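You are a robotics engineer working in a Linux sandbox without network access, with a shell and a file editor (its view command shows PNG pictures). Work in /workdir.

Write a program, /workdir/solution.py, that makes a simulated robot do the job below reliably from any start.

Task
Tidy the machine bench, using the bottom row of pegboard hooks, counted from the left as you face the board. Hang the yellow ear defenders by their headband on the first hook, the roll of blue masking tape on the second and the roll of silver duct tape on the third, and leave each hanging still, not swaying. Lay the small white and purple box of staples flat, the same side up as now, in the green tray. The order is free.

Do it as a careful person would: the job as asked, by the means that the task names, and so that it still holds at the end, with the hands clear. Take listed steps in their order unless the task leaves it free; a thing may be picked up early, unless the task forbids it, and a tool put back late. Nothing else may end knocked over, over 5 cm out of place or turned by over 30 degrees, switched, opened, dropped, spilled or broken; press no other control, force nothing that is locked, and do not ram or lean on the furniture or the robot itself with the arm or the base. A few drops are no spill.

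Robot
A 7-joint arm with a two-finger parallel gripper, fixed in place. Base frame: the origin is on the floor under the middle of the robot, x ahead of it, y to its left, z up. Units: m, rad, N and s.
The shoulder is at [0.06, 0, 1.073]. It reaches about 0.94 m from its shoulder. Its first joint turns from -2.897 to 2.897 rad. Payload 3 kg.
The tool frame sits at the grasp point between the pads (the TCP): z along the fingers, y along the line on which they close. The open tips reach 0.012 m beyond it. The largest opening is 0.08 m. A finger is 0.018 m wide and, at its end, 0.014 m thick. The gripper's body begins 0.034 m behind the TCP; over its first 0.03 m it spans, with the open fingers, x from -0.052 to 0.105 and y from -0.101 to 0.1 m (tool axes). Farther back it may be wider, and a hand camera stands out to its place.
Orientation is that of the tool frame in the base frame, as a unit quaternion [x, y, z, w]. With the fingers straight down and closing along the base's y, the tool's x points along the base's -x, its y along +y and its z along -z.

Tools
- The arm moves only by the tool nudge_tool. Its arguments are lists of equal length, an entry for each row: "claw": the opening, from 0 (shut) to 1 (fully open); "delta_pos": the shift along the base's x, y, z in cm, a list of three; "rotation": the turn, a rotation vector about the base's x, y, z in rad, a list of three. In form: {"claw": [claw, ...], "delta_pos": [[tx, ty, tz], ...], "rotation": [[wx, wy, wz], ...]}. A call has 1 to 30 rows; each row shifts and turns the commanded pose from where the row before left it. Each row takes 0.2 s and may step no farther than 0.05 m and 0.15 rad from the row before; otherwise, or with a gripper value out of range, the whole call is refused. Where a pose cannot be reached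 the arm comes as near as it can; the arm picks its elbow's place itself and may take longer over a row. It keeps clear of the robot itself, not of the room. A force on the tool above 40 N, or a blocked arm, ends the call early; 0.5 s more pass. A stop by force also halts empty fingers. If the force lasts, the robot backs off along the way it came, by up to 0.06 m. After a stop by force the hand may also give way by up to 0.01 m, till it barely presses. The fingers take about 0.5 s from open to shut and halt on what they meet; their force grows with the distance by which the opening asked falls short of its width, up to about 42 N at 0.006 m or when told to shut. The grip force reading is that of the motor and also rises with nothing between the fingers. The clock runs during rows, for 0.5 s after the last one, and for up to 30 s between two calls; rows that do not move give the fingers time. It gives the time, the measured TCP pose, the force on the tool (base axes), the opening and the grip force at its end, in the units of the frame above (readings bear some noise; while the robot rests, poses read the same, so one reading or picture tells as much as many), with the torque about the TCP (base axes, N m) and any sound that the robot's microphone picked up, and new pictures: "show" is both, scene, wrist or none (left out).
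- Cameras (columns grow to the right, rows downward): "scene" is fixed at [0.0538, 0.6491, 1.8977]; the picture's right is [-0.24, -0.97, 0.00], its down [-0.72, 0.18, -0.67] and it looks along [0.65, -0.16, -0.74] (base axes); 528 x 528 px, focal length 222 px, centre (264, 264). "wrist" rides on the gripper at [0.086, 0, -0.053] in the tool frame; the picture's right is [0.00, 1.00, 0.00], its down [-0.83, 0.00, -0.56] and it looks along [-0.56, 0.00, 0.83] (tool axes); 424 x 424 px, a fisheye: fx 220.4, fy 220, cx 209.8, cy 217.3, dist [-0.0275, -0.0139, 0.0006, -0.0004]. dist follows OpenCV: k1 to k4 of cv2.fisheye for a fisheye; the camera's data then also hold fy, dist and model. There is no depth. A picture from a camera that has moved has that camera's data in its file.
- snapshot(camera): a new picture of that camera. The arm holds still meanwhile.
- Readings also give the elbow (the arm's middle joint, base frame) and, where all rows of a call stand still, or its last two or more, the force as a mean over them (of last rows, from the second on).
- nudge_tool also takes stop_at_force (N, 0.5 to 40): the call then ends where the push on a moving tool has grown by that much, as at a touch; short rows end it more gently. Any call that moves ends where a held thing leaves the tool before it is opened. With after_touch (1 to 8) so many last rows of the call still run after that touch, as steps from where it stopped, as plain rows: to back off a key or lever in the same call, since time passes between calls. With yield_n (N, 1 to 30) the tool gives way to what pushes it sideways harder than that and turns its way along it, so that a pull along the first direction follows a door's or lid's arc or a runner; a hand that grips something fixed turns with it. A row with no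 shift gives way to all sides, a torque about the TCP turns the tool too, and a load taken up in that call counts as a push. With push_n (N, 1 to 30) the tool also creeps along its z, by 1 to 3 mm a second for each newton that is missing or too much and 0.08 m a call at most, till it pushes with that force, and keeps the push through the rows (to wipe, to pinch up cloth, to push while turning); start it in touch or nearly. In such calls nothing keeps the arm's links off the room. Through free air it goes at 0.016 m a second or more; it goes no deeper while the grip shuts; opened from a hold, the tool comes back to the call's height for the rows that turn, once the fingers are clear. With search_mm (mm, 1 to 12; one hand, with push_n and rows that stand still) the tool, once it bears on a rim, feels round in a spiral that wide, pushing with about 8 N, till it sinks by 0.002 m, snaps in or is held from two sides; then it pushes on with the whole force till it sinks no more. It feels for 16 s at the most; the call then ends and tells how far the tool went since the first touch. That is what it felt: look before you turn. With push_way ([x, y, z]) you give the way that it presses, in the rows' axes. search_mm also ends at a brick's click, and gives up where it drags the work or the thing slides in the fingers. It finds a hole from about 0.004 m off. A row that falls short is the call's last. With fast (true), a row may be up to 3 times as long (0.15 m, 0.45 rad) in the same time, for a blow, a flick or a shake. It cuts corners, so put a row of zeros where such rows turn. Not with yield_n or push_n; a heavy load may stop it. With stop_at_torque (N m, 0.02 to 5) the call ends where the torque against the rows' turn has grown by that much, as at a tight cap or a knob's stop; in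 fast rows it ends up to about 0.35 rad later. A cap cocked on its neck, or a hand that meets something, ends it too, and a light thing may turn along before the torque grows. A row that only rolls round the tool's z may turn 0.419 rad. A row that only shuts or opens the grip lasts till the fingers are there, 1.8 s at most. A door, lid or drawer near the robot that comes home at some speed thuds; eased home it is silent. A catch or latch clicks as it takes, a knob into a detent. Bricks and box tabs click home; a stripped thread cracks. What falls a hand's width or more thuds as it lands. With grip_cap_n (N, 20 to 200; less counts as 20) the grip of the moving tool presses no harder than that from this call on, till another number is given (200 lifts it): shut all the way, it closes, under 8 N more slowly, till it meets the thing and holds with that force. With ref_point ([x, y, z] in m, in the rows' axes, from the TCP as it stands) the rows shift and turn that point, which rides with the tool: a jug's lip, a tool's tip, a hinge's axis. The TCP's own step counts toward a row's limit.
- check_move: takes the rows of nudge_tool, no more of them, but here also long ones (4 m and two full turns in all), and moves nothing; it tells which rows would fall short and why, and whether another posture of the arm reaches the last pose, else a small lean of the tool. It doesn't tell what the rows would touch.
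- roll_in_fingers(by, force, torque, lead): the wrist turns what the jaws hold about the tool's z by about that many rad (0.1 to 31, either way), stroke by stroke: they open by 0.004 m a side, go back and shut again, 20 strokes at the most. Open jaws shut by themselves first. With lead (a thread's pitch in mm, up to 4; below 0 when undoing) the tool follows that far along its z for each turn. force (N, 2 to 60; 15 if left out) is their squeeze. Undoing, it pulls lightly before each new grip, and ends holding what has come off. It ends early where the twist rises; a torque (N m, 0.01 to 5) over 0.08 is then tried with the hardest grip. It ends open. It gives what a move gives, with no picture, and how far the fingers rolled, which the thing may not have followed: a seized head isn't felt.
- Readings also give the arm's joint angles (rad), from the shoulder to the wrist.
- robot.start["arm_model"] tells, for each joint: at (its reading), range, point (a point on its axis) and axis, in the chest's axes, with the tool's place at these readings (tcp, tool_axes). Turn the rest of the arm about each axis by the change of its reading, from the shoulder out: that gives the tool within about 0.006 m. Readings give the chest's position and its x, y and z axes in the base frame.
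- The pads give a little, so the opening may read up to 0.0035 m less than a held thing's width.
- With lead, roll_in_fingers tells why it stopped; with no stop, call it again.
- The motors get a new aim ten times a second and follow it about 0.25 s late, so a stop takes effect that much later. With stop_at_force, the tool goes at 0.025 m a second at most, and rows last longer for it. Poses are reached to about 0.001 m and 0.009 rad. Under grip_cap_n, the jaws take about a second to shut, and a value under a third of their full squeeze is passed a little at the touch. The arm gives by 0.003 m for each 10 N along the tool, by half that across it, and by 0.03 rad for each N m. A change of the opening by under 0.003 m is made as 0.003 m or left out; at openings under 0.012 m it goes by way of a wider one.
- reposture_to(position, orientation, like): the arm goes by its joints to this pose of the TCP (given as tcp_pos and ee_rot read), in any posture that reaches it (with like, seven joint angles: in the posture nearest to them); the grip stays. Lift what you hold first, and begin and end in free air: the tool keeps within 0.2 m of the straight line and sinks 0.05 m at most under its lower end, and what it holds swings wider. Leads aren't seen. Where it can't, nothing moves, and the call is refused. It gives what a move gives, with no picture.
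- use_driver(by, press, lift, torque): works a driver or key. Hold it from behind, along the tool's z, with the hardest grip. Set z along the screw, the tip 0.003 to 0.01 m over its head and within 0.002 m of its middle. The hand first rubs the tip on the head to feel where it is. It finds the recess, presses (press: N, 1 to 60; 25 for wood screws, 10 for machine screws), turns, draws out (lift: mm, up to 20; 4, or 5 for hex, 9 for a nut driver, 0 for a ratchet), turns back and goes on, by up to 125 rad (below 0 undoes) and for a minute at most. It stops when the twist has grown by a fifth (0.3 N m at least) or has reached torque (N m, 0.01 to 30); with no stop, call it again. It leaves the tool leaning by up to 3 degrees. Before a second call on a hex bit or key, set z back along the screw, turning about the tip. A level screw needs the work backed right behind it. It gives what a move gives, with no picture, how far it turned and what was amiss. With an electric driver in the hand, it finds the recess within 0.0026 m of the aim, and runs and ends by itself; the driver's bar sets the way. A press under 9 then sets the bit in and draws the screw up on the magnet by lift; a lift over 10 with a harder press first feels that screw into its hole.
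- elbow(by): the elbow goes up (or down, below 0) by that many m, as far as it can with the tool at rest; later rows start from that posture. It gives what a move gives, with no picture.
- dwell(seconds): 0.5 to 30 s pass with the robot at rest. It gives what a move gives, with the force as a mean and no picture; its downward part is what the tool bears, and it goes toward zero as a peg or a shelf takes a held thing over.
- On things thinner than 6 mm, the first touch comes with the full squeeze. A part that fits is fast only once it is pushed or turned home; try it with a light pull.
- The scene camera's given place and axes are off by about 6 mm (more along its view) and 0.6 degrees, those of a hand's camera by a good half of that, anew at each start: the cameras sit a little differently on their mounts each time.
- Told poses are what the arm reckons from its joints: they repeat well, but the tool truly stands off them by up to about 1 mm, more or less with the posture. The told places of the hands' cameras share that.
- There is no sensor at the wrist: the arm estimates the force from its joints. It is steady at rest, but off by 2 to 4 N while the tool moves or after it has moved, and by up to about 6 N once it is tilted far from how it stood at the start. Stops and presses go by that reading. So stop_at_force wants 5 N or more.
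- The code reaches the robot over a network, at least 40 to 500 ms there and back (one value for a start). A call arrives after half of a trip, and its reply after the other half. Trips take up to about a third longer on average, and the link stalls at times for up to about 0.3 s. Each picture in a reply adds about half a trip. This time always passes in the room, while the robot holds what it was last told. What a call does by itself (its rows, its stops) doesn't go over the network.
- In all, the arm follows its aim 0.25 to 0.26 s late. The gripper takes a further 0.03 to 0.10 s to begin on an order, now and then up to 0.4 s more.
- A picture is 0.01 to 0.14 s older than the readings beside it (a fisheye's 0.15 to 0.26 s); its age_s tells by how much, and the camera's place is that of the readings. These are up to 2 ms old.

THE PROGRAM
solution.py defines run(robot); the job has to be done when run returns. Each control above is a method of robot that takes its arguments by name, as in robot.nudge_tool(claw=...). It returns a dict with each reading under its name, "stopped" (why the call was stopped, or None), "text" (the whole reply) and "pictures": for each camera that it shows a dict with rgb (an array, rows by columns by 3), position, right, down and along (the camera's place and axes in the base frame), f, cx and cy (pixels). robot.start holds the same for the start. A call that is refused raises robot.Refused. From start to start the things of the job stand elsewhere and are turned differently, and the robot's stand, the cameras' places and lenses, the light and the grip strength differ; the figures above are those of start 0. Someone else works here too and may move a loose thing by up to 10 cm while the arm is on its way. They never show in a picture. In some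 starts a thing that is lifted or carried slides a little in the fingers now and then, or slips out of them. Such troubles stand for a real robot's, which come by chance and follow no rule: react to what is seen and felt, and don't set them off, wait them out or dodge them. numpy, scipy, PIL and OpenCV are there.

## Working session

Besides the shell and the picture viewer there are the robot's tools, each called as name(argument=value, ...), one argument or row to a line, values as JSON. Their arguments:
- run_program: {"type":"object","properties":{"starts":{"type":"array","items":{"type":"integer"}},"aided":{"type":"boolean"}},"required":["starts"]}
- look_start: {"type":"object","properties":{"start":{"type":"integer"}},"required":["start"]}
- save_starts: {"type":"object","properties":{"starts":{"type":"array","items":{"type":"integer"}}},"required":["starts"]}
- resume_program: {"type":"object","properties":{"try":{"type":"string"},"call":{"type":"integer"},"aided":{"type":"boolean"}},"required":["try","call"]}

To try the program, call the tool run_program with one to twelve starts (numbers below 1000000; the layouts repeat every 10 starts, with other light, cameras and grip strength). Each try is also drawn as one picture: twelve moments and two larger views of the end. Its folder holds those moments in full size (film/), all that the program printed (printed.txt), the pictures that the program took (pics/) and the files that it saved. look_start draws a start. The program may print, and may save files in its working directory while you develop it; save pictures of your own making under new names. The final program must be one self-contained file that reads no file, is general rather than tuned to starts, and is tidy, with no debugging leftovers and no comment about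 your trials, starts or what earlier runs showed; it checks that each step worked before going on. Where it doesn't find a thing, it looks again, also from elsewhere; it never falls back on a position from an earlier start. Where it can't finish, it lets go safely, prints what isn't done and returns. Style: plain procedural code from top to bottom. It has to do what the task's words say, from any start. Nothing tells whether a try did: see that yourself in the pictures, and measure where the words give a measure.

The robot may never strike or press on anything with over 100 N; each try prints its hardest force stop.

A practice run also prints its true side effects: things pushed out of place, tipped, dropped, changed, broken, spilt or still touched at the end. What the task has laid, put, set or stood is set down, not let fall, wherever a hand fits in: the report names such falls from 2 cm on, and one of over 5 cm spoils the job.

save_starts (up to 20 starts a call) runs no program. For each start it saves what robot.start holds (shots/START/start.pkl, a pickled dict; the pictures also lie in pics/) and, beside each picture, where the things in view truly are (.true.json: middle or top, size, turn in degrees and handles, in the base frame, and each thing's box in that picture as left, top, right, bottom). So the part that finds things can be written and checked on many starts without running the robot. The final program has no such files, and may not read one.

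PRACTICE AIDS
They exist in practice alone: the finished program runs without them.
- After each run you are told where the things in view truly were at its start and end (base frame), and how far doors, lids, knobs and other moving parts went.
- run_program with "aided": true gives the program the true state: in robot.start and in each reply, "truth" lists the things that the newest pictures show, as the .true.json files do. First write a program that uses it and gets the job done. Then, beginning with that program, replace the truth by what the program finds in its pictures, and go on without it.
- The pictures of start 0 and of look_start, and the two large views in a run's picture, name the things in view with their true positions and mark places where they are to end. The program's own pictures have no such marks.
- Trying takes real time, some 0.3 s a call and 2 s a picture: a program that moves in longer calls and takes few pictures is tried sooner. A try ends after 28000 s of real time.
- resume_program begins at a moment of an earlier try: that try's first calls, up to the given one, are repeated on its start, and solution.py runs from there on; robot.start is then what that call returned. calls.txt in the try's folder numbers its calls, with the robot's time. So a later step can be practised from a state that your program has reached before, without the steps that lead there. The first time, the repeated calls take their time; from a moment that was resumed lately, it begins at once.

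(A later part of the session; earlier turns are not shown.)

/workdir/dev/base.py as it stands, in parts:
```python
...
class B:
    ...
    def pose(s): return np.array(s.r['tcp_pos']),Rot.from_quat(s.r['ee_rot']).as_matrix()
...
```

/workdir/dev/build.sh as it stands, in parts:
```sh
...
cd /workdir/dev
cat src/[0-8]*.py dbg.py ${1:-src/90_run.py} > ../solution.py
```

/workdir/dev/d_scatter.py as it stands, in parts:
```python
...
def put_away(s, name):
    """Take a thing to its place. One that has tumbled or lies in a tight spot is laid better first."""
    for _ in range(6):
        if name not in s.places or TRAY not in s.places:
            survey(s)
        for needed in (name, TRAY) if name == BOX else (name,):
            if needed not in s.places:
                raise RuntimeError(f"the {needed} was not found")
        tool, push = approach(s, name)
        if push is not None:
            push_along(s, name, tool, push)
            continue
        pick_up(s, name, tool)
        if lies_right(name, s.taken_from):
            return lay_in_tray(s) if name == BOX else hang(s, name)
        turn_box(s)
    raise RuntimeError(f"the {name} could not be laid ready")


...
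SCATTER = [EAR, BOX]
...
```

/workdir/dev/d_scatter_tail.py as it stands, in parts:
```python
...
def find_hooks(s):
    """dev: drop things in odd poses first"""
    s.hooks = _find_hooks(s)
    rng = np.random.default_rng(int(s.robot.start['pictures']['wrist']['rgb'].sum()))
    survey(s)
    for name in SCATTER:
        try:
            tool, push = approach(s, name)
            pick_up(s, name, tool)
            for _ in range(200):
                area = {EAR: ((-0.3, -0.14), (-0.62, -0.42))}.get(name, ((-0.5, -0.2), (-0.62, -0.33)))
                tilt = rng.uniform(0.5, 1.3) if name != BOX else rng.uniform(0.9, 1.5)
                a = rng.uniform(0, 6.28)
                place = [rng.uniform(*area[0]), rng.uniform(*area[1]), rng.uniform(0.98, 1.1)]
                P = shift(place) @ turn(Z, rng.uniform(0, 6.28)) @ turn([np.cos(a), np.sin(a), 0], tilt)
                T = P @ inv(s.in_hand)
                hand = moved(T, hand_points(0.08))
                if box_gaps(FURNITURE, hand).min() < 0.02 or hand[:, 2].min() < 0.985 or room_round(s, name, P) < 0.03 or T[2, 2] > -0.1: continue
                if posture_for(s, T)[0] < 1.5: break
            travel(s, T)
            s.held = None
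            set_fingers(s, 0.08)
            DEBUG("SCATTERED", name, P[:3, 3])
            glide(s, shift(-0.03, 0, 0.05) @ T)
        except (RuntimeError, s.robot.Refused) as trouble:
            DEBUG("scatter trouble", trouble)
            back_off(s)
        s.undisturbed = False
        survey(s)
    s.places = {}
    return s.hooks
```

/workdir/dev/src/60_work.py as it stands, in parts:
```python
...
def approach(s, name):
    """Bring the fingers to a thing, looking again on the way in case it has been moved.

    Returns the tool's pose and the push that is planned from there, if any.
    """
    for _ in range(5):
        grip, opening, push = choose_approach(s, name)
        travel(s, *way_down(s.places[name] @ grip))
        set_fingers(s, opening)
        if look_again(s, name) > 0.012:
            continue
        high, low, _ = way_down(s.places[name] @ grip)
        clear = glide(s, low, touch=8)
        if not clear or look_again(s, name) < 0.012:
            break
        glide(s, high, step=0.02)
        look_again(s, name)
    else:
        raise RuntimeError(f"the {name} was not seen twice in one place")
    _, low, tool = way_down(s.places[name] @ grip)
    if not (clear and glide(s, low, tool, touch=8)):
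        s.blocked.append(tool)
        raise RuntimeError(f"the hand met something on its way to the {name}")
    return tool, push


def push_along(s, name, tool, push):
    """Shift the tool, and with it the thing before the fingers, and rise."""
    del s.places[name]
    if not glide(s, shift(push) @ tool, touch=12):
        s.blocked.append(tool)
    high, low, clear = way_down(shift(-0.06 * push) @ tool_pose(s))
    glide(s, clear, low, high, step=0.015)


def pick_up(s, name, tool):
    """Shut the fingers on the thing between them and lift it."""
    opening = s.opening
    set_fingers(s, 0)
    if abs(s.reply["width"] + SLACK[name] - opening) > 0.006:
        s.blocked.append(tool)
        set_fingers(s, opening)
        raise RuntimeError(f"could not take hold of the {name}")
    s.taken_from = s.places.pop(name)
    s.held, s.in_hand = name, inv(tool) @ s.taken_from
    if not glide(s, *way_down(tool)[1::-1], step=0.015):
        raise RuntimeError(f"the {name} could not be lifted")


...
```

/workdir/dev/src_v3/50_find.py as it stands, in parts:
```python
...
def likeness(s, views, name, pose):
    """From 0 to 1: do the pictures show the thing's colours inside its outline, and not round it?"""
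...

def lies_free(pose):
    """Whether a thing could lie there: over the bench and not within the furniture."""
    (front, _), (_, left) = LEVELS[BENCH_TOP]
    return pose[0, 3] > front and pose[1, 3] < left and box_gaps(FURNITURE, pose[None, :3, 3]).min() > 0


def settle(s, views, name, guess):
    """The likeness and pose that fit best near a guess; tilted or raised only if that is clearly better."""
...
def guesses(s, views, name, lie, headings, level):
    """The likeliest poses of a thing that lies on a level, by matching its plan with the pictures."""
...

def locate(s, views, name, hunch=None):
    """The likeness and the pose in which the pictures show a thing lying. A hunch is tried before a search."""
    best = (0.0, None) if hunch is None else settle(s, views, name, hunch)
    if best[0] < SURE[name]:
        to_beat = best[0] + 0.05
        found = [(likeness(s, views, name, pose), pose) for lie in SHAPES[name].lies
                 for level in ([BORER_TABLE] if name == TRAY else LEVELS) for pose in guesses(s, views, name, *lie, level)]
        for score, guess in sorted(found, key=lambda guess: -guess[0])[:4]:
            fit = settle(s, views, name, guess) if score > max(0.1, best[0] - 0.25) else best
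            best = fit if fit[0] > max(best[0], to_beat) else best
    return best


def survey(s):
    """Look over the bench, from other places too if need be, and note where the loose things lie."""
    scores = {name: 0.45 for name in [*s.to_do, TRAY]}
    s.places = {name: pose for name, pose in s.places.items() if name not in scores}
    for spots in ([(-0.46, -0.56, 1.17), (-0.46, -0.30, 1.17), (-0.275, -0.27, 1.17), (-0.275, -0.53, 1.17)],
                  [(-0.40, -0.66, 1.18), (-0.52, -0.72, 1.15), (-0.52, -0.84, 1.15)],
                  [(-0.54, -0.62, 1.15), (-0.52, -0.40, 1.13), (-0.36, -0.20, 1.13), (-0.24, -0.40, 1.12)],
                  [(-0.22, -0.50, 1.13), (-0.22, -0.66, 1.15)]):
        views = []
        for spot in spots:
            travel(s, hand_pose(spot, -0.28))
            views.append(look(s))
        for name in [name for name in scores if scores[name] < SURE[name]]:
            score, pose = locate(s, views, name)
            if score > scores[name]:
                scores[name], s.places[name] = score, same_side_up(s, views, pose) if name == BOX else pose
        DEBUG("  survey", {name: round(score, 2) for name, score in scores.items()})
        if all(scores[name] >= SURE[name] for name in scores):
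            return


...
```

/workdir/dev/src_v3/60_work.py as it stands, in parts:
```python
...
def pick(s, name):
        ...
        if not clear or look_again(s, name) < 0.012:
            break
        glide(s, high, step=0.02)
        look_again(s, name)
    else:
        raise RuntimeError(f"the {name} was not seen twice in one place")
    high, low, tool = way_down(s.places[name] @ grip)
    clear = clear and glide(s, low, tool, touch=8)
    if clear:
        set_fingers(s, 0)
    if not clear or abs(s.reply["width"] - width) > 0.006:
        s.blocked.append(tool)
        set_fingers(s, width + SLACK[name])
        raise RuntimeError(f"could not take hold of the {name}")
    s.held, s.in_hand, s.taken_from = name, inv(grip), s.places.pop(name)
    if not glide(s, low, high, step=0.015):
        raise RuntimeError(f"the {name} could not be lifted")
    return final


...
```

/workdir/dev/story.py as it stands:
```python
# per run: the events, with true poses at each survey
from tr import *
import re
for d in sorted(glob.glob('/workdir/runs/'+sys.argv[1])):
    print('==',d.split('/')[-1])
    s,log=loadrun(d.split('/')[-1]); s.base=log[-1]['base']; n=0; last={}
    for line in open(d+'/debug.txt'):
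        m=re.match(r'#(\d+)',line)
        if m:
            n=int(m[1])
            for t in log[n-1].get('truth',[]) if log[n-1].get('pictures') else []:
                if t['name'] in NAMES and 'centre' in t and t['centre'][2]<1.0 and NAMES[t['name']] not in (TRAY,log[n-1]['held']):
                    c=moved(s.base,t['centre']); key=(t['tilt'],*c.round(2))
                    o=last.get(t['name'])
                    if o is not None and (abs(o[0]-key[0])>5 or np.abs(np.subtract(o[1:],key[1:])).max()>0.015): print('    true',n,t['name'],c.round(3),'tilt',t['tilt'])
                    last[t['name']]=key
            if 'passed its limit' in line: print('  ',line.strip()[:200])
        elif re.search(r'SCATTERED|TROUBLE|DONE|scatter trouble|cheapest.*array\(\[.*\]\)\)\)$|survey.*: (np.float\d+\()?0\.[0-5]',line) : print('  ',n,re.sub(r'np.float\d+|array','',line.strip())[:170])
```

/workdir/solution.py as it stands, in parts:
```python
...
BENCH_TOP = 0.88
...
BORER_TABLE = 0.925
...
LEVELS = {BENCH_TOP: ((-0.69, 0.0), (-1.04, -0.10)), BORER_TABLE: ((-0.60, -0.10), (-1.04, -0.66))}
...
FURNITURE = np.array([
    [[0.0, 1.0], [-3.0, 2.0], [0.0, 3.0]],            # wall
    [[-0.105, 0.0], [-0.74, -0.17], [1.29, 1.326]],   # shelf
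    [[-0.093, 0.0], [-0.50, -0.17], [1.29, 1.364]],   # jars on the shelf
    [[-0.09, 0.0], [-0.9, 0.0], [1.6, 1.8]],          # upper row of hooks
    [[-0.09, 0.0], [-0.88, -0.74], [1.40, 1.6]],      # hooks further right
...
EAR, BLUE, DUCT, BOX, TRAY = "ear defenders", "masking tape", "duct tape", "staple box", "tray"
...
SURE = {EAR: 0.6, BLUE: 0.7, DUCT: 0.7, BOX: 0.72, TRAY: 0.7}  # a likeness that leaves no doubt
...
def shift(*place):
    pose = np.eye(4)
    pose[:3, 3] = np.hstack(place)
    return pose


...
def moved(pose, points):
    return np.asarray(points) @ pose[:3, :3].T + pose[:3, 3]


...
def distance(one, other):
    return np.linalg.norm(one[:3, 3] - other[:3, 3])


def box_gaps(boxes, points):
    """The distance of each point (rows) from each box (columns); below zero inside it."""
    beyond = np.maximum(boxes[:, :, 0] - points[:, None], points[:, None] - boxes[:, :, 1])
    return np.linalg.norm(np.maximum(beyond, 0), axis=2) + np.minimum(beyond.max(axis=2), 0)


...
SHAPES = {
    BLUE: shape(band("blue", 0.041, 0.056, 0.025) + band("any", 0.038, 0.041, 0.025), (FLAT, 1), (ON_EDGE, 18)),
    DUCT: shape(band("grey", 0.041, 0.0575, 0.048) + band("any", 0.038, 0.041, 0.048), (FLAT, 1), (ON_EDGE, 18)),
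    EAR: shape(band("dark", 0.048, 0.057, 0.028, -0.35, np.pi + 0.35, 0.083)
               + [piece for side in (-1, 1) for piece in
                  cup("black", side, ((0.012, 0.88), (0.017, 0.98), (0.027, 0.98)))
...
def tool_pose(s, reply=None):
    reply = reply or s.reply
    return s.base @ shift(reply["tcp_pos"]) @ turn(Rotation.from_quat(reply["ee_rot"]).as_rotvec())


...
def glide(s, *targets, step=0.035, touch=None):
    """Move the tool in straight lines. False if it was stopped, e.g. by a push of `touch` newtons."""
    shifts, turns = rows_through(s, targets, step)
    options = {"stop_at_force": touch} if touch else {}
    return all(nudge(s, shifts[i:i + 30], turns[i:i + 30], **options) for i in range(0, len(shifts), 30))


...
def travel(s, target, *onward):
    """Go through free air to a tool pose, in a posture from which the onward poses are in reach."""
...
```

View /workdir/dev/z.png

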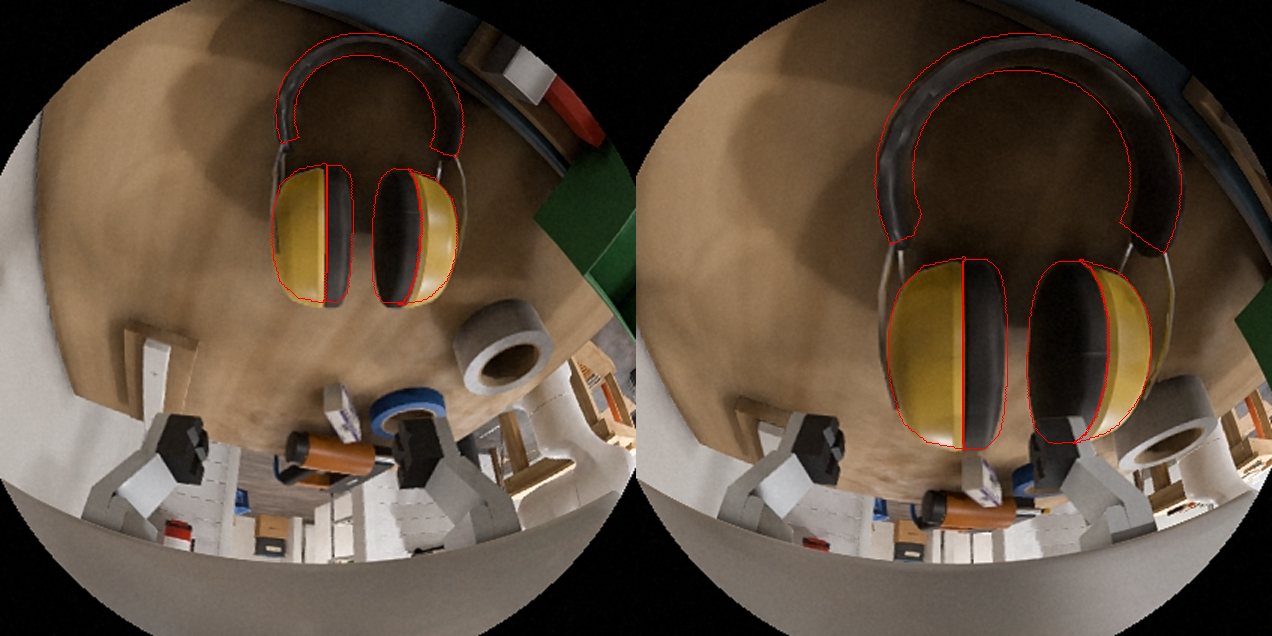

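```bash
cd /workdir/dev; python3 - <<'E'
p='src/50_find.py'; t=open(p).read()
t=t.replace('''def lies_free(pose):
    """Whether a thing could lie there: over the bench and not within the furniture."""
    (front, _), (_, left) = LEVELS[BENCH_TOP]
    return pose[0, 3] > front and pose[1, 3] < left and box_gaps(FURNITURE, pose[None, :3, 3]).min() > 0
''','''def lies_free(name, pose):
    """Whether a thing could lie there: over the bench and not sunk into the furniture."""
    (front, _), (_, left) = LEVELS[BENCH_TOP]
    gaps = box_gaps(FURNITURE, moved(pose, [(0, 0, 0), *SHAPES[name].points[::3]])).min(axis=1)
    return pose[0, 3] > front and pose[1, 3] < left and gaps[0] > 0 and np.mean(gaps < -0.008) < 0.15
''').replace('lies_free(pose)','lies_free(name, pose)')
a=t.index('def locate'); b=t.index('def survey')
t=t[:a]+'''def locate(s, views, name, last_seen=None):
    """The likeness and the pose in which the pictures show a thing lying.

    Away from where it was last seen, it has to show beyond doubt and within a hand's move of there.
    """
    best = (0.0, None) if last_seen is None else settle(s, views, name, last_seen)
    if best[0] < SURE[name]:
        to_beat = 0 if last_seen is None else max(best[0] + 0.05, SURE[name])
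        found = [(likeness(s, views, name, pose), pose) for lie in SHAPES[name].lies
                 for level in ([BORER_TABLE] if name == TRAY else LEVELS) for pose in guesses(s, views, name, *lie, level)
                 if last_seen is None or distance(pose, last_seen) < 0.14]
        for score, guess in sorted(found, key=lambda guess: -guess[0])[:4]:
            fit = settle(s, views, name, guess) if score > max(0.1, best[0] - 0.25) else best
            best = fit if fit[0] > max(best[0], to_beat) else best
    return best


'''+t[b:]
open(p,'w').write(t)
p='src/60_work.py'; t=open(p).read()
t=t.replace('''    if not (clear and glide(s, low, tool, touch=8)):
        s.blocked.append(tool)
        raise RuntimeError(f"the hand met something on its way to the {name}")
    return tool, push
''','''    if clear:
        glide(s, low, tool, touch=8)
    if distance(tool_pose(s), tool) > 0.005:
        s.blocked.append(tool)
        raise RuntimeError(f"the hand met something on its way to the {name}")
    return push
''').replace('''    Returns the tool's pose and the push that is planned from there, if any.''','''    Returns the push that is planned from there, if any.''')
t=t.replace('''def push_along(s, name, tool, push):
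    """Shift the tool, and with it the thing before the fingers, and rise."""
    del s.places[name]
''','''def push_along(s, name, push):
    """Shift the tool, and with it the thing before the fingers, and rise."""
    tool = tool_pose(s)
    del s.places[name]
''').replace('''def pick_up(s, name, tool):
    """Shut the fingers on the thing between them and lift it."""
    opening = s.opening
''','''def pick_up(s, name):
    """Shut the fingers on the thing between them and lift it."""
    tool, opening = tool_pose(s), s.opening
''')
open(p,'w').write(t)
p='src/90_run.py'; t=open(p).read()
t=t.replace('tool, push = approach','push = approach').replace('push_along(s, name, tool, push)','push_along(s, name, push)').replace('pick_up(s, name, tool)','pick_up(s, name)')
open(p,'w').write(t)
p='d_scatter_tail.py'; t=open(p).read()
t=t.replace('tool, push = approach','push = approach').replace('pick_up(s, name, tool)','pick_up(s, name)')
t=t.replace('''            travel(s, T)
''','''            travel(s, shift(min(0, -0.25 - T[0, 3]), 0, 0.1) @ T, T)
            glide(s, T)
''').replace("a = rng.uniform(0, 6.28)","a = rng.choice([-1.57, 1.57]) + rng.normal() * 0.3 if name == EAR else rng.uniform(0, 6.28)").replace("rng.uniform(0.5, 1.3) if name != BOX else rng.uniform(0.9, 1.5)","rng.uniform(1.0, 1.6)").replace("T[2, 2] > -0.1","T[2, 2] > 0.1").replace("range(200)","range(2000)").replace("[0] < 1.5","[0] < 2.5")
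t=t.replace("        s.undisturbed = False\n        survey(s)\n","        s.undisturbed = False\n        if name != SCATTER[-1]: survey(s)\n")
open(p,'w').write(t)
E
(cat src/90_run.py; echo; echo 'SCATTER = [DUCT, BOX, EAR]'; cat d_scatter_tail.py) > d_scatter.py; ./build.sh d_scatter.py; python3 -c "import ast;ast.parse(open('../solution.py').read())"
```

```text
(no output)
```

run_program(
  starts=[7,8,9,10,11,12],
  aided=true,
)

```text
start 7: the program ran to its end; ended at 462 s after 180 calls; force stops 0; side effects: staple box was dropped, not set down; duct tape was dropped, not set down; picture: runs/019_start7/film.png
truly, at the start (base frame, m): ear defenders middle [0.578, 0.308, 0.921], turned 46.0 degrees; bottom left pegboard hook top [0.36, 0.81, 1.503], turned -45.0 degrees; masking tape middle [0.177, 0.268, 0.892], turned -67.0 degrees; bottom second pegboard hook top [0.551, 0.642, 1.502], turned -45.0 degrees; duct tape middle [0.291, 0.117, 0.904], turned -171.0 degrees; bottom third pegboard hook top [0.701, 0.468, 1.503], turned -45.0 degrees; staple box middle [0.253, 0.569, 0.892], turned -57.0 degrees; offcuts tray inside top [0.573, -0.021, 0.928], turned 135.0 degrees; borer switch middle [0.704, -0.032, 1.236], turned to -24.0 degrees (shut -24.0, open 24.0); borer feed lever middle [0.756, -0.097, 1.324], turned to -0.0 degrees (shut 0.0, open 60.0); borer quill middle [0.746, 0.011, 1.114], slid to -0.0 (shut 0.0, open 0.05); borer spindle middle [0.746, 0.011, 1.018], turned to 0.0 degrees (shut 0.0, open 360.0); offcuts tray middle [0.573, -0.021, 0.96], turned 135.0 degrees
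truly, at the end (base frame, m): ear defenders middle [0.369, 0.815, 1.418], turned 127.0 degrees; bottom left pegboard hook top [0.36, 0.81, 1.503], turned -45.0 degrees; masking tape middle [0.553, 0.644, 1.463], turned 46.0 degrees; bottom second pegboard hook top [0.551, 0.642, 1.502], turned -45.0 degrees; duct tape middle [0.702, 0.469, 1.465], turned 134.0 degrees; bottom third pegboard hook top [0.701, 0.468, 1.503], turned -45.0 degrees; putty jar middle [0.509, 0.649, 1.335], turned -51.0 degrees; putty jar middle [0.566, 0.592, 1.335], turned -49.0 degrees; putty jar middle [0.449, 0.708, 1.335], turned -46.0 degrees; putty jar middle [0.624, 0.535, 1.335], turned -44.0 degrees; masking tape middle [0.647, 0.558, 1.669], turned 124.0 degrees; masking tape middle [0.379, 0.829, 1.668], turned 125.0 degrees
truly, parts that move: borer switch turns from -24 (shut) to 24 (open) degrees: -24 at the start, -24 to -24 on the way, -24 at the end; borer feed lever turns from 0 (shut) to 60 (open) degrees: -0 at the start, -0 to -0 on the way, -0 at the end; borer quill slides from 0 (shut) to 50 (open) mm: -0 at the start, -0 to -0 on the way, -0 at the end; borer spindle turns from 0 (shut) to 360 (open) degrees: 0 at the start, 0 to 0 on the way, 0 at the end; nailer contact tip slides from 0 (shut) to 6 (open) mm: -0 at the start, -0 to -0 on the way, -0 at the end; nailer trigger slides from 0 (shut) to 8 (open) mm: -0 at the start, -0 to -0 on the way, -0 at the end
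All is done.

start 8: the program ran to its end; ended at 1052 s after 425 calls; force stops 0; side effects: staple box tipped; staple box was dropped, not set down; picture: runs/019_start8/film.png
truly, at the start (base frame, m): ear defenders middle [0.618, 0.322, 0.921], turned 126.0 degrees; bottom left pegboard hook top [0.36, 0.81, 1.503], turned -45.0 degrees; masking tape middle [0.25, 0.345, 0.892], turned 31.0 degrees; bottom second pegboard hook top [0.551, 0.642, 1.502], turned -45.0 degrees; duct tape middle [0.364, 0.221, 0.904], turned 148.0 degrees; bottom third pegboard hook top [0.701, 0.468, 1.503], turned -45.0 degrees; staple box middle [0.287, 0.601, 0.892], turned -29.0 degrees; offcuts tray inside top [0.573, -0.021, 0.928], turned 135.0 degrees; borer switch middle [0.704, -0.032, 1.236], turned to -24.0 degrees (shut -24.0, open 24.0); borer feed lever middle [0.756, -0.097, 1.324], turned to -0.0 degrees (shut 0.0, open 60.0); borer quill middle [0.746, 0.011, 1.114], slid to -0.0 (shut 0.0, open 0.05); borer spindle middle [0.746, 0.011, 1.018], turned to 0.0 degrees (shut 0.0, open 360.0); offcuts tray middle [0.573, -0.021, 0.96], turned 135.0 degrees
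truly, at the end (base frame, m): ear defenders middle [0.352, 0.803, 1.419], turned -36.0 degrees; bottom left pegboard hook top [0.36, 0.81, 1.503], turned -45.0 degrees; masking tape middle [0.552, 0.643, 1.464], turned 137.0 degrees; bottom second pegboard hook top [0.551, 0.642, 1.502], turned -45.0 degrees; duct tape middle [0.703, 0.47, 1.466], turned 145.0 degrees; bottom third pegboard hook top [0.701, 0.468, 1.503], turned -45.0 degrees; staple box middle [0.36, 0.31, 0.93], turned 45.0 degrees; light rail moulding middle [0.41, 0.608, 0.905], turned 135.0 degrees; cabinet bottom offcut middle [0.41, 0.608, 0.889], turned 135.0 degrees; nailer trigger middle [0.118, 0.45, 0.91], slid to -0.0 (shut 0.0, open 0.008); brad nailer middle [0.095, 0.47, 0.91], turned 45.0 degrees; putty jar middle [0.624, 0.535, 1.335], turned -44.0 degrees; putty jar middle [0.566, 0.592, 1.335], turned -49.0 degrees; putty jar middle [0.509, 0.649, 1.335], turned -51.0 degrees; offcuts tray middle [0.573, -0.021, 0.96], turned 135.0 degrees
truly, parts that move: borer switch turns from -24 (shut) to 24 (open) degrees: -24 at the start, -24 to -24 on the way, -24 at the end; borer feed lever turns from 0 (shut) to 60 (open) degrees: -0 at the start, -0 to -0 on the way, -0 at the end; borer quill slides from 0 (shut) to 50 (open) mm: -0 at the start, -0 to -0 on the way, -0 at the end; borer spindle turns from 0 (shut) to 360 (open) degrees: 0 at the start, 0 to 0 on the way, 0 at the end; nailer contact tip slides from 0 (shut) to 6 (open) mm: -0 at the start, -0 to -0 on the way, -0 at the end; nailer trigger slides from 0 (shut) to 8 (open) mm: -0 at the start, -0 to -0 on the way, -0 at the end
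Trouble: lost sight of the staple box.
Trouble: the hand met something on its way to the staple box.
Trouble: the hand met something on its way to the staple box.
Trouble: lost sight of the staple box.
Trouble: lost sight of the staple box.
Trouble: lost sight of the staple box.
Trouble: lost sight of the staple box.
Trouble: lost sight of the staple box.
Trouble: lost sight of the staple box.
Trouble: lost sight of the staple box.
Trouble: lost sight of the staple box.
Trouble: lost sight of the staple box.
Not done: staple box.

start 9: the program ran to its end; ended at 831 s after 296 calls; force stops 0; side effects: duct tape was dropped, not set down; ear defenders was dropped, not set down; picture: runs/019_start9/film.png
truly, at the start (base frame, m): ear defenders middle [0.681, -0.077, 0.921], turned -67.0 degrees; bottom left pegboard hook top [0.827, 0.418, 1.503], turned -90.0 degrees; masking tape middle [0.327, 0.128, 0.892], turned 122.0 degrees; bottom second pegboard hook top [0.843, 0.164, 1.502], turned -90.0 degrees; duct tape middle [0.315, -0.058, 0.904], turned -31.0 degrees; bottom third pegboard hook top [0.827, -0.064, 1.503], turned -90.0 degrees; staple box middle [0.577, 0.28, 0.892], turned -86.0 degrees; offcuts tray inside top [0.39, -0.32, 0.928], turned 90.0 degrees; putty jar middle [0.819, 0.037, 1.335], turned -89.0 degrees; putty jar middle [0.819, 0.118, 1.335], turned -94.0 degrees; putty jar middle [0.818, 0.199, 1.335], turned -96.0 degrees; putty jar middle [0.818, 0.284, 1.335], turned -91.0 degrees
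truly, at the end (base frame, m): ear defenders middle [0.831, 0.414, 1.418], turned 89.0 degrees; bottom left pegboard hook top [0.827, 0.418, 1.503], turned -90.0 degrees; masking tape middle [0.845, 0.164, 1.464], turned -94.0 degrees; bottom second pegboard hook top [0.843, 0.164, 1.502], turned -90.0 degrees; duct tape middle [0.828, -0.064, 1.466], turned -88.0 degrees; bottom third pegboard hook top [0.827, -0.064, 1.503], turned -90.0 degrees; staple box middle [0.39, -0.303, 0.94], turned -163.0 degrees; offcuts tray inside top [0.39, -0.32, 0.928], turned 90.0 degrees; putty jar middle [0.818, 0.199, 1.335], turned -96.0 degrees; putty jar middle [0.819, 0.118, 1.335], turned -94.0 degrees; putty jar middle [0.818, 0.284, 1.335], turned -91.0 degrees; putty jar middle [0.819, 0.037, 1.335], turned -89.0 degrees; masking tape middle [0.853, 0.037, 1.669], turned 79.0 degrees; masking tape middle [0.854, 0.418, 1.668], turned 80.0 degrees
truly, parts that move: borer switch turns from -24 (shut) to 24 (open) degrees: -24 at the start, -24 to -24 on the way, -24 at the end; borer quill slides from 0 (shut) to 50 (open) mm: -0 at the start, -0 to -0 on the way, -0 at the end; borer spindle turns from 0 (shut) to 360 (open) degrees: 0 at the start, 0 to 0 on the way, 0 at the end; nailer contact tip slides from 0 (shut) to 6 (open) mm: -0 at the start, -0 to -0 on the way, -0 at the end; nailer trigger slides from 0 (shut) to 8 (open) mm: -0 at the start, -0 to -0 on the way, -0 at the end; borer feed lever turns from 0 (shut) to 60 (open) degrees: -0 at the start, -0 to -0 on the way, -0 at the end
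Trouble: the staple box was not seen twice in one place.
Trouble: the staple box slipped out of the fingers.
Trouble: the staple box slipped out of the fingers.
All is done.

start 10: the program ran to its end; ended at 442 s after 180 calls; force stops 0; side effects: none; picture: runs/019_start10/film.png
truly, at the start (base frame, m): ear defenders middle [0.629, 0.322, 0.921], turned 141.0 degrees; bottom left pegboard hook top [0.36, 0.81, 1.503], turned -45.0 degrees; masking tape middle [0.383, 0.39, 0.892], turned 108.0 degrees; bottom second pegboard hook top [0.551, 0.642, 1.502], turned -45.0 degrees; duct tape middle [0.351, 0.17, 0.904], turned 33.0 degrees; bottom third pegboard hook top [0.701, 0.468, 1.503], turned -45.0 degrees; staple box middle [0.499, 0.197, 0.892], turned 133.0 degrees; offcuts tray inside top [0.573, -0.021, 0.928], turned 135.0 degrees; borer switch middle [0.704, -0.032, 1.236], turned to -24.0 degrees (shut -24.0, open 24.0); borer feed lever middle [0.756, -0.097, 1.324], turned to -0.0 degrees (shut 0.0, open 60.0); borer quill middle [0.746, 0.011, 1.114], slid to -0.0 (shut 0.0, open 0.05); borer spindle middle [0.746, 0.011, 1.018], turned to 0.0 degrees (shut 0.0, open 360.0); offcuts tray middle [0.573, -0.021, 0.96], turned 135.0 degrees; masking tape middle [0.899, 0.307, 1.465], turned 124.0 degrees
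truly, at the end (base frame, m): ear defenders middle [0.353, 0.807, 1.418], turned -40.0 degrees; bottom left pegboard hook top [0.36, 0.81, 1.503], turned -45.0 degrees; masking tape middle [0.552, 0.643, 1.464], turned -45.0 degrees; bottom second pegboard hook top [0.551, 0.642, 1.502], turned -45.0 degrees; duct tape middle [0.701, 0.469, 1.466], turned 126.0 degrees; bottom third pegboard hook top [0.701, 0.468, 1.503], turned -45.0 degrees; staple box middle [0.571, -0.003, 0.94], turned -134.0 degrees; offcuts tray inside top [0.576, -0.024, 0.928], turned 136.0 degrees; putty jar middle [0.509, 0.649, 1.335], turned -51.0 degrees; putty jar middle [0.566, 0.592, 1.335], turned -49.0 degrees; putty jar middle [0.449, 0.708, 1.335], turned -46.0 degrees; putty jar middle [0.624, 0.535, 1.335], turned -44.0 degrees; masking tape middle [0.647, 0.558, 1.669], turned 124.0 degrees; masking tape middle [0.379, 0.829, 1.668], turned 125.0 degrees
truly, parts that move: borer switch turns from -24 (shut) to 24 (open) degrees: -24 at the start, -24 to -24 on the way, -24 at the end; borer feed lever turns from 0 (shut) to 60 (open) degrees: -0 at the start, -0 to -0 on the way, -0 at the end; borer quill slides from 0 (shut) to 50 (open) mm: -0 at the start, -0 to -0 on the way, -0 at the end; borer spindle turns from 0 (shut) to 360 (open) degrees: 0 at the start, 0 to 0 on the way, 0 at the end; nailer contact tip slides from 0 (shut) to 6 (open) mm: -0 at the start, -0 to -0 on the way, -0 at the end; nailer trigger slides from 0 (shut) to 8 (open) mm: -0 at the start, -0 to -0 on the way, -0 at the end
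All is done.

start 11: the program ran to its end; ended at 1821 s after 771 calls; force stops 0; side effects: staple box tipped; staple box was dropped, not set down; duct tape was dropped, not set down; ear defenders was dropped, not set down; staple box was let fall 16 cm into its place; picture: runs/019_start11/film.png
truly, at the start (base frame, m): ear defenders middle [0.723, -0.243, 0.921], turned 35.0 degrees; bottom left pegboard hook top [0.877, 0.268, 1.503], turned -90.0 degrees; masking tape middle [0.455, -0.027, 0.892], turned -56.0 degrees; bottom second pegboard hook top [0.893, 0.014, 1.502], turned -90.0 degrees; duct tape middle [0.396, -0.196, 0.904], turned -16.0 degrees; bottom third pegboard hook top [0.877, -0.214, 1.503], turned -90.0 degrees; staple box middle [0.62, 0.027, 0.892], turned 85.0 degrees; offcuts tray inside top [0.44, -0.47, 0.928], turned 90.0 degrees; putty jar middle [0.869, -0.032, 1.335], turned -94.0 degrees; putty jar middle [0.869, -0.113, 1.335], turned -89.0 degrees; putty jar middle [0.868, 0.049, 1.335], turned -96.0 degrees; putty jar middle [0.868, 0.134, 1.335], turned -91.0 degrees
truly, at the end (base frame, m): ear defenders middle [0.485, -0.154, 0.937], turned -53.0 degrees; bottom left pegboard hook top [0.877, 0.268, 1.503], turned -90.0 degrees; masking tape middle [0.894, 0.014, 1.465], turned -98.0 degrees; bottom second pegboard hook top [0.893, 0.014, 1.502], turned -90.0 degrees; duct tape middle [0.877, -0.215, 1.465], turned -90.0 degrees; bottom third pegboard hook top [0.877, -0.214, 1.503], turned -90.0 degrees; staple box middle [0.518, -0.091, 0.9], turned 37.0 degrees; offcuts tray inside top [0.44, -0.5, 0.928], turned 87.0 degrees; putty jar middle [0.869, -0.113, 1.335], turned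 -89.0 degrees; putty jar middle [0.869, -0.032, 1.335], turned -94.0 degrees; putty jar middle [0.868, 0.049, 1.335], turned -96.0 degrees; light rail moulding middle [0.77, 0.09, 0.905], turned 90.0 degrees; cabinet bottom offcut middle [0.77, 0.09, 0.889], turned 90.0 degrees; putty jar middle [0.868, 0.134, 1.335], turned -91.0 degrees; borer spindle middle [0.585, -0.57, 1.018], turned to 0.0 degrees (shut 0.0, open 360.0)
truly, parts that move: borer switch turns from -24 (shut) to 24 (open) degrees: -24 at the start, -24 to -24 on the way, -24 at the end; borer quill slides from 0 (shut) to 50 (open) mm: -0 at the start, -0 to -0 on the way, -0 at the end; borer spindle turns from 0 (shut) to 360 (open) degrees: 0 at the start, 0 to 0 on the way, 0 at the end; nailer contact tip slides from 0 (shut) to 6 (open) mm: -0 at the start, -0 to -0 on the way, -0 at the end; nailer trigger slides from 0 (shut) to 8 (open) mm: -0 at the start, -0 to -0 on the way, -0 at the end; borer feed lever turns from 0 (shut) to 60 (open) degrees: -0 at the start, -0 to -0 on the way, -0 at the end
Trouble: a pose is out of reach.
Trouble: a pose is out of reach.
Trouble: a pose is out of reach.
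Trouble: there is no room for the hand at the staple box.
Trouble: a pose is out of reach.
Trouble: a pose is out of reach.
Trouble: a pose is out of reach.
Trouble: a pose is out of reach.
Trouble: a pose is out of reach.
Trouble: a pose is out of reach.
Trouble: a pose is out of reach.
Trouble: a pose is out of reach.
Trouble: a pose is out of reach.
Trouble: a pose is out of reach.
Trouble: a pose is out of reach.
Trouble: a pose is out of reach.
Trouble: a pose is out of reach.
Trouble: a pose is out of reach.
Trouble: a pose is out of reach.
Trouble: a pose is out of reach.
Trouble: a pose is out of reach.
Trouble: a pose is out of reach.
Trouble: a pose is out of reach.
Trouble: a pose is out of reach.
Not done: ear defenders, staple box.

start 12: the program ran to its end; ended at 626 s after 227 calls; force stops 0; side effects: none; picture: runs/019_start12/film.png
truly, at the start (base frame, m): ear defenders middle [0.516, 0.332, 0.921], turned 45.0 degrees; bottom left pegboard hook top [0.324, 0.845, 1.503], turned -45.0 degrees; masking tape middle [0.233, 0.378, 0.892], turned 72.0 degrees; bottom second pegboard hook top [0.516, 0.677, 1.502], turned -45.0 degrees; duct tape middle [0.301, 0.12, 0.904], turned -157.0 degrees; bottom third pegboard hook top [0.665, 0.504, 1.503], turned -45.0 degrees; staple box middle [0.378, 0.277, 0.892], turned -13.0 degrees; offcuts tray inside top [0.537, 0.014, 0.928], turned 135.0 degrees; borer feed lever middle [0.721, -0.062, 1.324], turned to -0.0 degrees (shut 0.0, open 60.0); borer quill middle [0.711, 0.046, 1.114], slid to -0.0 (shut 0.0, open 0.05); borer spindle middle [0.711, 0.046, 1.018], turned to 0.0 degrees (shut 0.0, open 360.0); offcuts tray middle [0.537, 0.014, 0.96], turned 135.0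 degrees
truly, at the end (base frame, m): ear defenders middle [0.316, 0.843, 1.418], turned -52.0 degrees; bottom left pegboard hook top [0.324, 0.845, 1.503], turned -45.0 degrees; masking tape middle [0.515, 0.677, 1.465], turned 145.0 degrees; bottom second pegboard hook top [0.516, 0.677, 1.502], turned -45.0 degrees; duct tape middle [0.666, 0.504, 1.466], turned 145.0 degrees; bottom third pegboard hook top [0.665, 0.504, 1.503], turned -45.0 degrees; staple box middle [0.543, 0.042, 0.94], turned 45.0 degrees; offcuts tray inside top [0.539, 0.012, 0.928], turned 135.0 degrees; putty jar middle [0.473, 0.684, 1.335], turned -51.0 degrees; putty jar middle [0.531, 0.627, 1.335], turned -49.0 degrees; putty jar middle [0.413, 0.744, 1.335], turned -46.0 degrees; putty jar middle [0.588, 0.57, 1.335], turned -44.0 degrees; masking tape middle [0.612, 0.594, 1.669], turned 124.0 degrees; masking tape middle [0.343, 0.864, 1.668], turned 125.0 degrees
truly, parts that move: borer feed lever turns from 0 (shut) to 60 (open) degrees: -0 at the start, -0 to -0 on the way, -0 at the end; borer quill slides from 0 (shut) to 50 (open) mm: -0 at the start, -0 to -0 on the way, -0 at the end; borer spindle turns from 0 (shut) to 360 (open) degrees: 0 at the start, 0 to 0 on the way, 0 at the end; borer switch turns from -24 (shut) to 24 (open) degrees: -24 at the start, -24 to -24 on the way, -24 at the end; nailer contact tip slides from 0 (shut) to 6 (open) mm: -0 at the start, -0 to -0 on the way, -0 at the end; nailer trigger slides from 0 (shut) to 8 (open) mm: -0 at the start, -0 to -0 on the way, -0 at the end
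Trouble: the ear defenders slipped out of the fingers.
Trouble: the ear defenders slipped out of the fingers.
Trouble: the ear defenders slipped out of the fingers.
All is done.
```

```bash
cd /workdir/dev; cat > seg.sh <<'E'
#!/bin/bash
# seg.sh RUN from to [width]
awk "/^#$2 /,/^#$3 /" /workdir/runs/$1/debug.txt | sed 's/np.float[0-9]*//g; s/array//g; s/ q \[[^]]*\]//; s/ F \[[^]]*\]//; s/reposture \[[^]]*\]/rep/; s/  */ /g' | grep -v -E '^ route . gap [0-9]' | cut -c1-${4:-170}
E
chmod +x seg.sh; python3 story.py '019_start[789]' 2>&1 | cut -c1-190; python3 story.py '019_start1[12]' 2>&1 | cut -c1-190 | head -70
```

```text
== 019_start7
   35 SCATTERED duct tape [-0.4009 -0.4794  1.0303]
    true 38 duct tape [-0.368 -0.598  0.904] tilt 0
   56 SCATTERED staple box [-0.3527 -0.4303  1.0829]
    true 59 staple box [-0.285 -0.469  0.892] tilt 0
   78 SCATTERED ear defenders [-0.2212 -0.5916  1.061 ]
    true 82 ear defenders [-0.101 -0.594  0.905] tilt 160
   110 DONE ear defenders
   132 DONE duct tape
   153 DONE masking tape
    true 173 staple box [-0.499 -0.809  0.94 ] tilt 0
   173 DONE staple box
== 019_start8
   31 scatter trouble a pose is out of reach
    true 51 staple box [-0.298 -0.158  0.892] tilt 0
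   66 SCATTERED staple box [-0.2673 -0.3885  1.0761]
    true 69 staple box [-0.206 -0.44   0.892] tilt 180
   87 SCATTERED ear defenders [-0.1443 -0.5449  1.0393]
    true 91 ear defenders [-0.207 -0.528  0.921] tilt 0
    true 91 staple box [-0.209 -0.415  0.892] tilt 180
   118 DONE ear defenders
   140 DONE duct tape
   161 DONE masking tape
    true 178 staple box [-0.4   -0.429  0.93 ] tilt 90
   194 TROUBLE lost sight of the staple box
    true 240 staple box [-0.34  -0.285  0.9  ] tilt 90
    true 264 staple box [-0.402 -0.428  0.93 ] tilt 90
   276 TROUBLE the hand met something on its way to the staple box
   291 TROUBLE the hand met something on its way to the staple box
   305 TROUBLE lost sight of the staple box
   320 TROUBLE lost sight of the staple box
   335 TROUBLE lost sight of the staple box
   350 TROUBLE lost sight of the staple box
   364 TROUBLE lost sight of the staple box
   378 TROUBLE lost sight of the staple box
   393 TROUBLE lost sight of the staple box
   408 TROUBLE lost sight of the staple box
   423 TROUBLE lost sight of the staple box
== 019_start9
   34 SCATTERED duct tape [-0.4231 -0.441   1.0775]
    true 37 masking tape [-0.569 -0.346  0.892] tilt 0
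    true 37 duct tape [-0.628 -0.441  0.904] tilt 180
   53 scatter trouble the staple box slipped out of the fingers
    true 56 staple box [-0.335 -0.382  0.9  ] tilt 90
   75 SCATTERED ear defenders [-0.2763 -0.5508  1.0573]
    true 79 ear defenders [-0.222 -0.43   0.905] tilt 160
    true 79 staple box [-0.339 -0.364  0.9  ] tilt 90
   109 DONE ear defenders
   130 DONE duct tape
   151 DONE masking tape
    true 173 staple box [-0.33  -0.497  0.93 ] tilt 90
   202 TROUBLE the staple box was not seen twice in one place
    true 229 staple box [-0.47  -0.5    0.892] tilt 0
   244 TROUBLE the staple box slipped out of the fingers
   261 TROUBLE the staple box slipped out of the fingers
    true 289 staple box [-0.487 -0.796  0.94 ] tilt 0
   289 DONE staple box
== 019_start11
   37 SCATTERED duct tape [-0.3978 -0.5721  1.0682]
    true 40 duct tape [-0.473 -0.61   0.904] tilt 0
   57 SCATTERED staple box [-0.3496 -0.3982  1.0706]
    true 60 staple box [-0.406 -0.438  0.9  ] tilt 90
   78 SCATTERED ear defenders [-0.2147 -0.5551  1.0851]
    true 82 ear defenders [-0.45  -0.482  0.946] tilt 158
   88 survey {'ear defenders': (0.69), 'duct tape': (0.64), 'masking tape': (0.65), 'staple box': 0.45, 'tray': (0.95)}
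   95 survey {'ear defenders': (0.69), 'duct tape': (0.71), 'masking tape': (0.65), 'staple box': (0.57), 'tray': (0.95)}
   106 TROUBLE a pose is out of reach
   115 survey {'ear defenders': (0.68), 'duct tape': (0.63), 'masking tape': (0.65), 'staple box': 0.45, 'tray': (0.95)}
   122 survey {'ear defenders': (0.68), 'duct tape': (0.71), 'masking tape': (0.65), 'staple box': (0.55), 'tray': (0.95)}
   133 TROUBLE a pose is out of reach
   142 survey {'ear defenders': (0.69), 'duct tape': (0.63), 'masking tape': (0.64), 'staple box': 0.45, 'tray': (0.95)}
   149 survey {'ear defenders': (0.69), 'duct tape': (0.71), 'masking tape': (0.64), 'staple box': (0.57), 'tray': (0.95)}
   157 survey {'ear defenders': (0.69), 'duct tape': (0.71), 'masking tape': (0.73), 'staple box': (0.57), 'tray': (0.95)}
   160 TROUBLE a pose is out of reach
   169 survey {'ear defenders': (0.68), 'duct tape': (0.61), 'masking tape': (0.65), 'staple box': (0.48), 'tray': (0.95)}
   176 survey {'ear defenders': (0.68), 'duct tape': (0.71), 'masking tape': (0.65), 'staple box': (0.55), 'tray': (0.95)}
   205 DONE duct tape
    true 218 ear defenders [-0.442 -0.497  0.937] tilt 140
   227 DONE masking tape
   227 TROUBLE there is no room for the hand at the staple box
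   236 survey {'ear defenders': (0.72), 'staple box': 0.45, 'tray': (0.95)}
   243 survey {'ear defenders': (0.72), 'staple box': 0.45, 'tray': (0.95)}
   251 survey {'ear defenders': (0.72), 'staple box': 0.45, 'tray': (0.95)}
   254 TROUBLE a pose is out of reach
   263 survey {'ear defenders': (0.72), 'staple box': 0.45, 'tray': (0.95)}
   270 survey {'ear defenders': (0.72), 'staple box': (0.47), 'tray': (0.95)}
   278 survey {'ear defenders': (0.72), 'staple box': (0.47), 'tray': (0.95)}
   281 TROUBLE a pose is out of reach
   290 survey {'ear defenders': (0.73), 'staple box': (0.46), 'tray': (0.94)}
   297 survey {'ear defenders': (0.73), 'staple box': (0.46), 'tray': (0.94)}
   305 survey {'ear defenders': (0.73), 'staple box': (0.46), 'tray': (0.94)}
   308 TROUBLE a pose is out of reach
   317 survey {'ear defenders': (0.72), 'staple box': 0.45, 'tray': (0.95)}
   324 survey {'ear defenders': (0.72), 'staple box': (0.53), 'tray': (0.95)}
   332 survey {'ear defenders': (0.72), 'staple box': (0.53), 'tray': (0.95)}
   335 TROUBLE a pose is out of reach
   344 survey {'ear defenders': (0.72), 'staple box': (0.46), 'tray': (0.95)}
   351 survey {'ear defenders': (0.72), 'staple box': (0.46), 'tray': (0.95)}
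   362 TROUBLE a pose is out of reach
   371 survey {'ear defenders': (0.73), 'staple box': 0.45, 'tray': (0.94)}
   378 survey {'ear defenders': (0.73), 'staple box': 0.45, 'tray': (0.94)}
   386 survey {'ear defenders': (0.73), 'staple box': 0.45, 'tray': (0.94)}
   389 TROUBLE a pose is out of reach
   398 survey {'ear defenders': (0.73), 'staple box': 0.45, 'tray': (0.94)}
   405 survey {'ear defenders': (0.73), 'staple box': 0.45, 'tray': (0.94)}
   413 survey {'ear defenders': (0.73), 'staple box': 0.45, 'tray': (0.94)}
   416 TROUBLE a pose is out of reach
   425 survey {'ear defenders': (0.73), 'staple box': 0.45, 'tray': (0.94)}
   432 survey {'ear defenders': (0.73), 'staple box': 0.45, 'tray': (0.94)}
   443 TROUBLE a pose is out of reach
   452 survey {'ear defenders': (0.72), 'staple box': (0.46), 'tray': (0.95)}
   459 survey {'ear defenders': (0.72), 'staple box': (0.46), 'tray': (0.95)}
   470 TROUBLE a pose is out of reach
   479 survey {'ear defenders': (0.72), 'staple box': 0.45, 'tray': (0.95)}
   486 survey {'ear defenders': (0.72), 'staple box': 0.45, 'tray': (0.95)}
   494 survey {'ear defenders': (0.72), 'staple box': 0.45, 'tray': (0.95)}
   497 TROUBLE a pose is out of reach
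   506 survey {'ear defenders': (0.72), 'staple box': 0.45, 'tray': (0.95)}
   513 survey {'ear defenders': (0.72), 'staple box': 0.45, 'tray': (0.95)}
   521 survey {'ear defenders': (0.72), 'staple box': 0.45, 'tray': (0.95)}
   524 TROUBLE a pose is out of reach
   533 survey {'ear defenders': (0.73), 'staple box': 0.45, 'tray': (0.95)}
   540 survey {'ear defenders': (0.73), 'staple box': 0.45, 'tray': (0.95)}
   548 survey {'ear defenders': (0.73), 'staple box': 0.45, 'tray': (0.95)}
   551 TROUBLE a pose is out of reach
   560 survey {'ear defenders': (0.73), 'staple box': 0.45, 'tray': (0.95)}
   567 survey {'ear defenders': (0.73), 'staple box': (0.51), 'tray': (0.95)}
```

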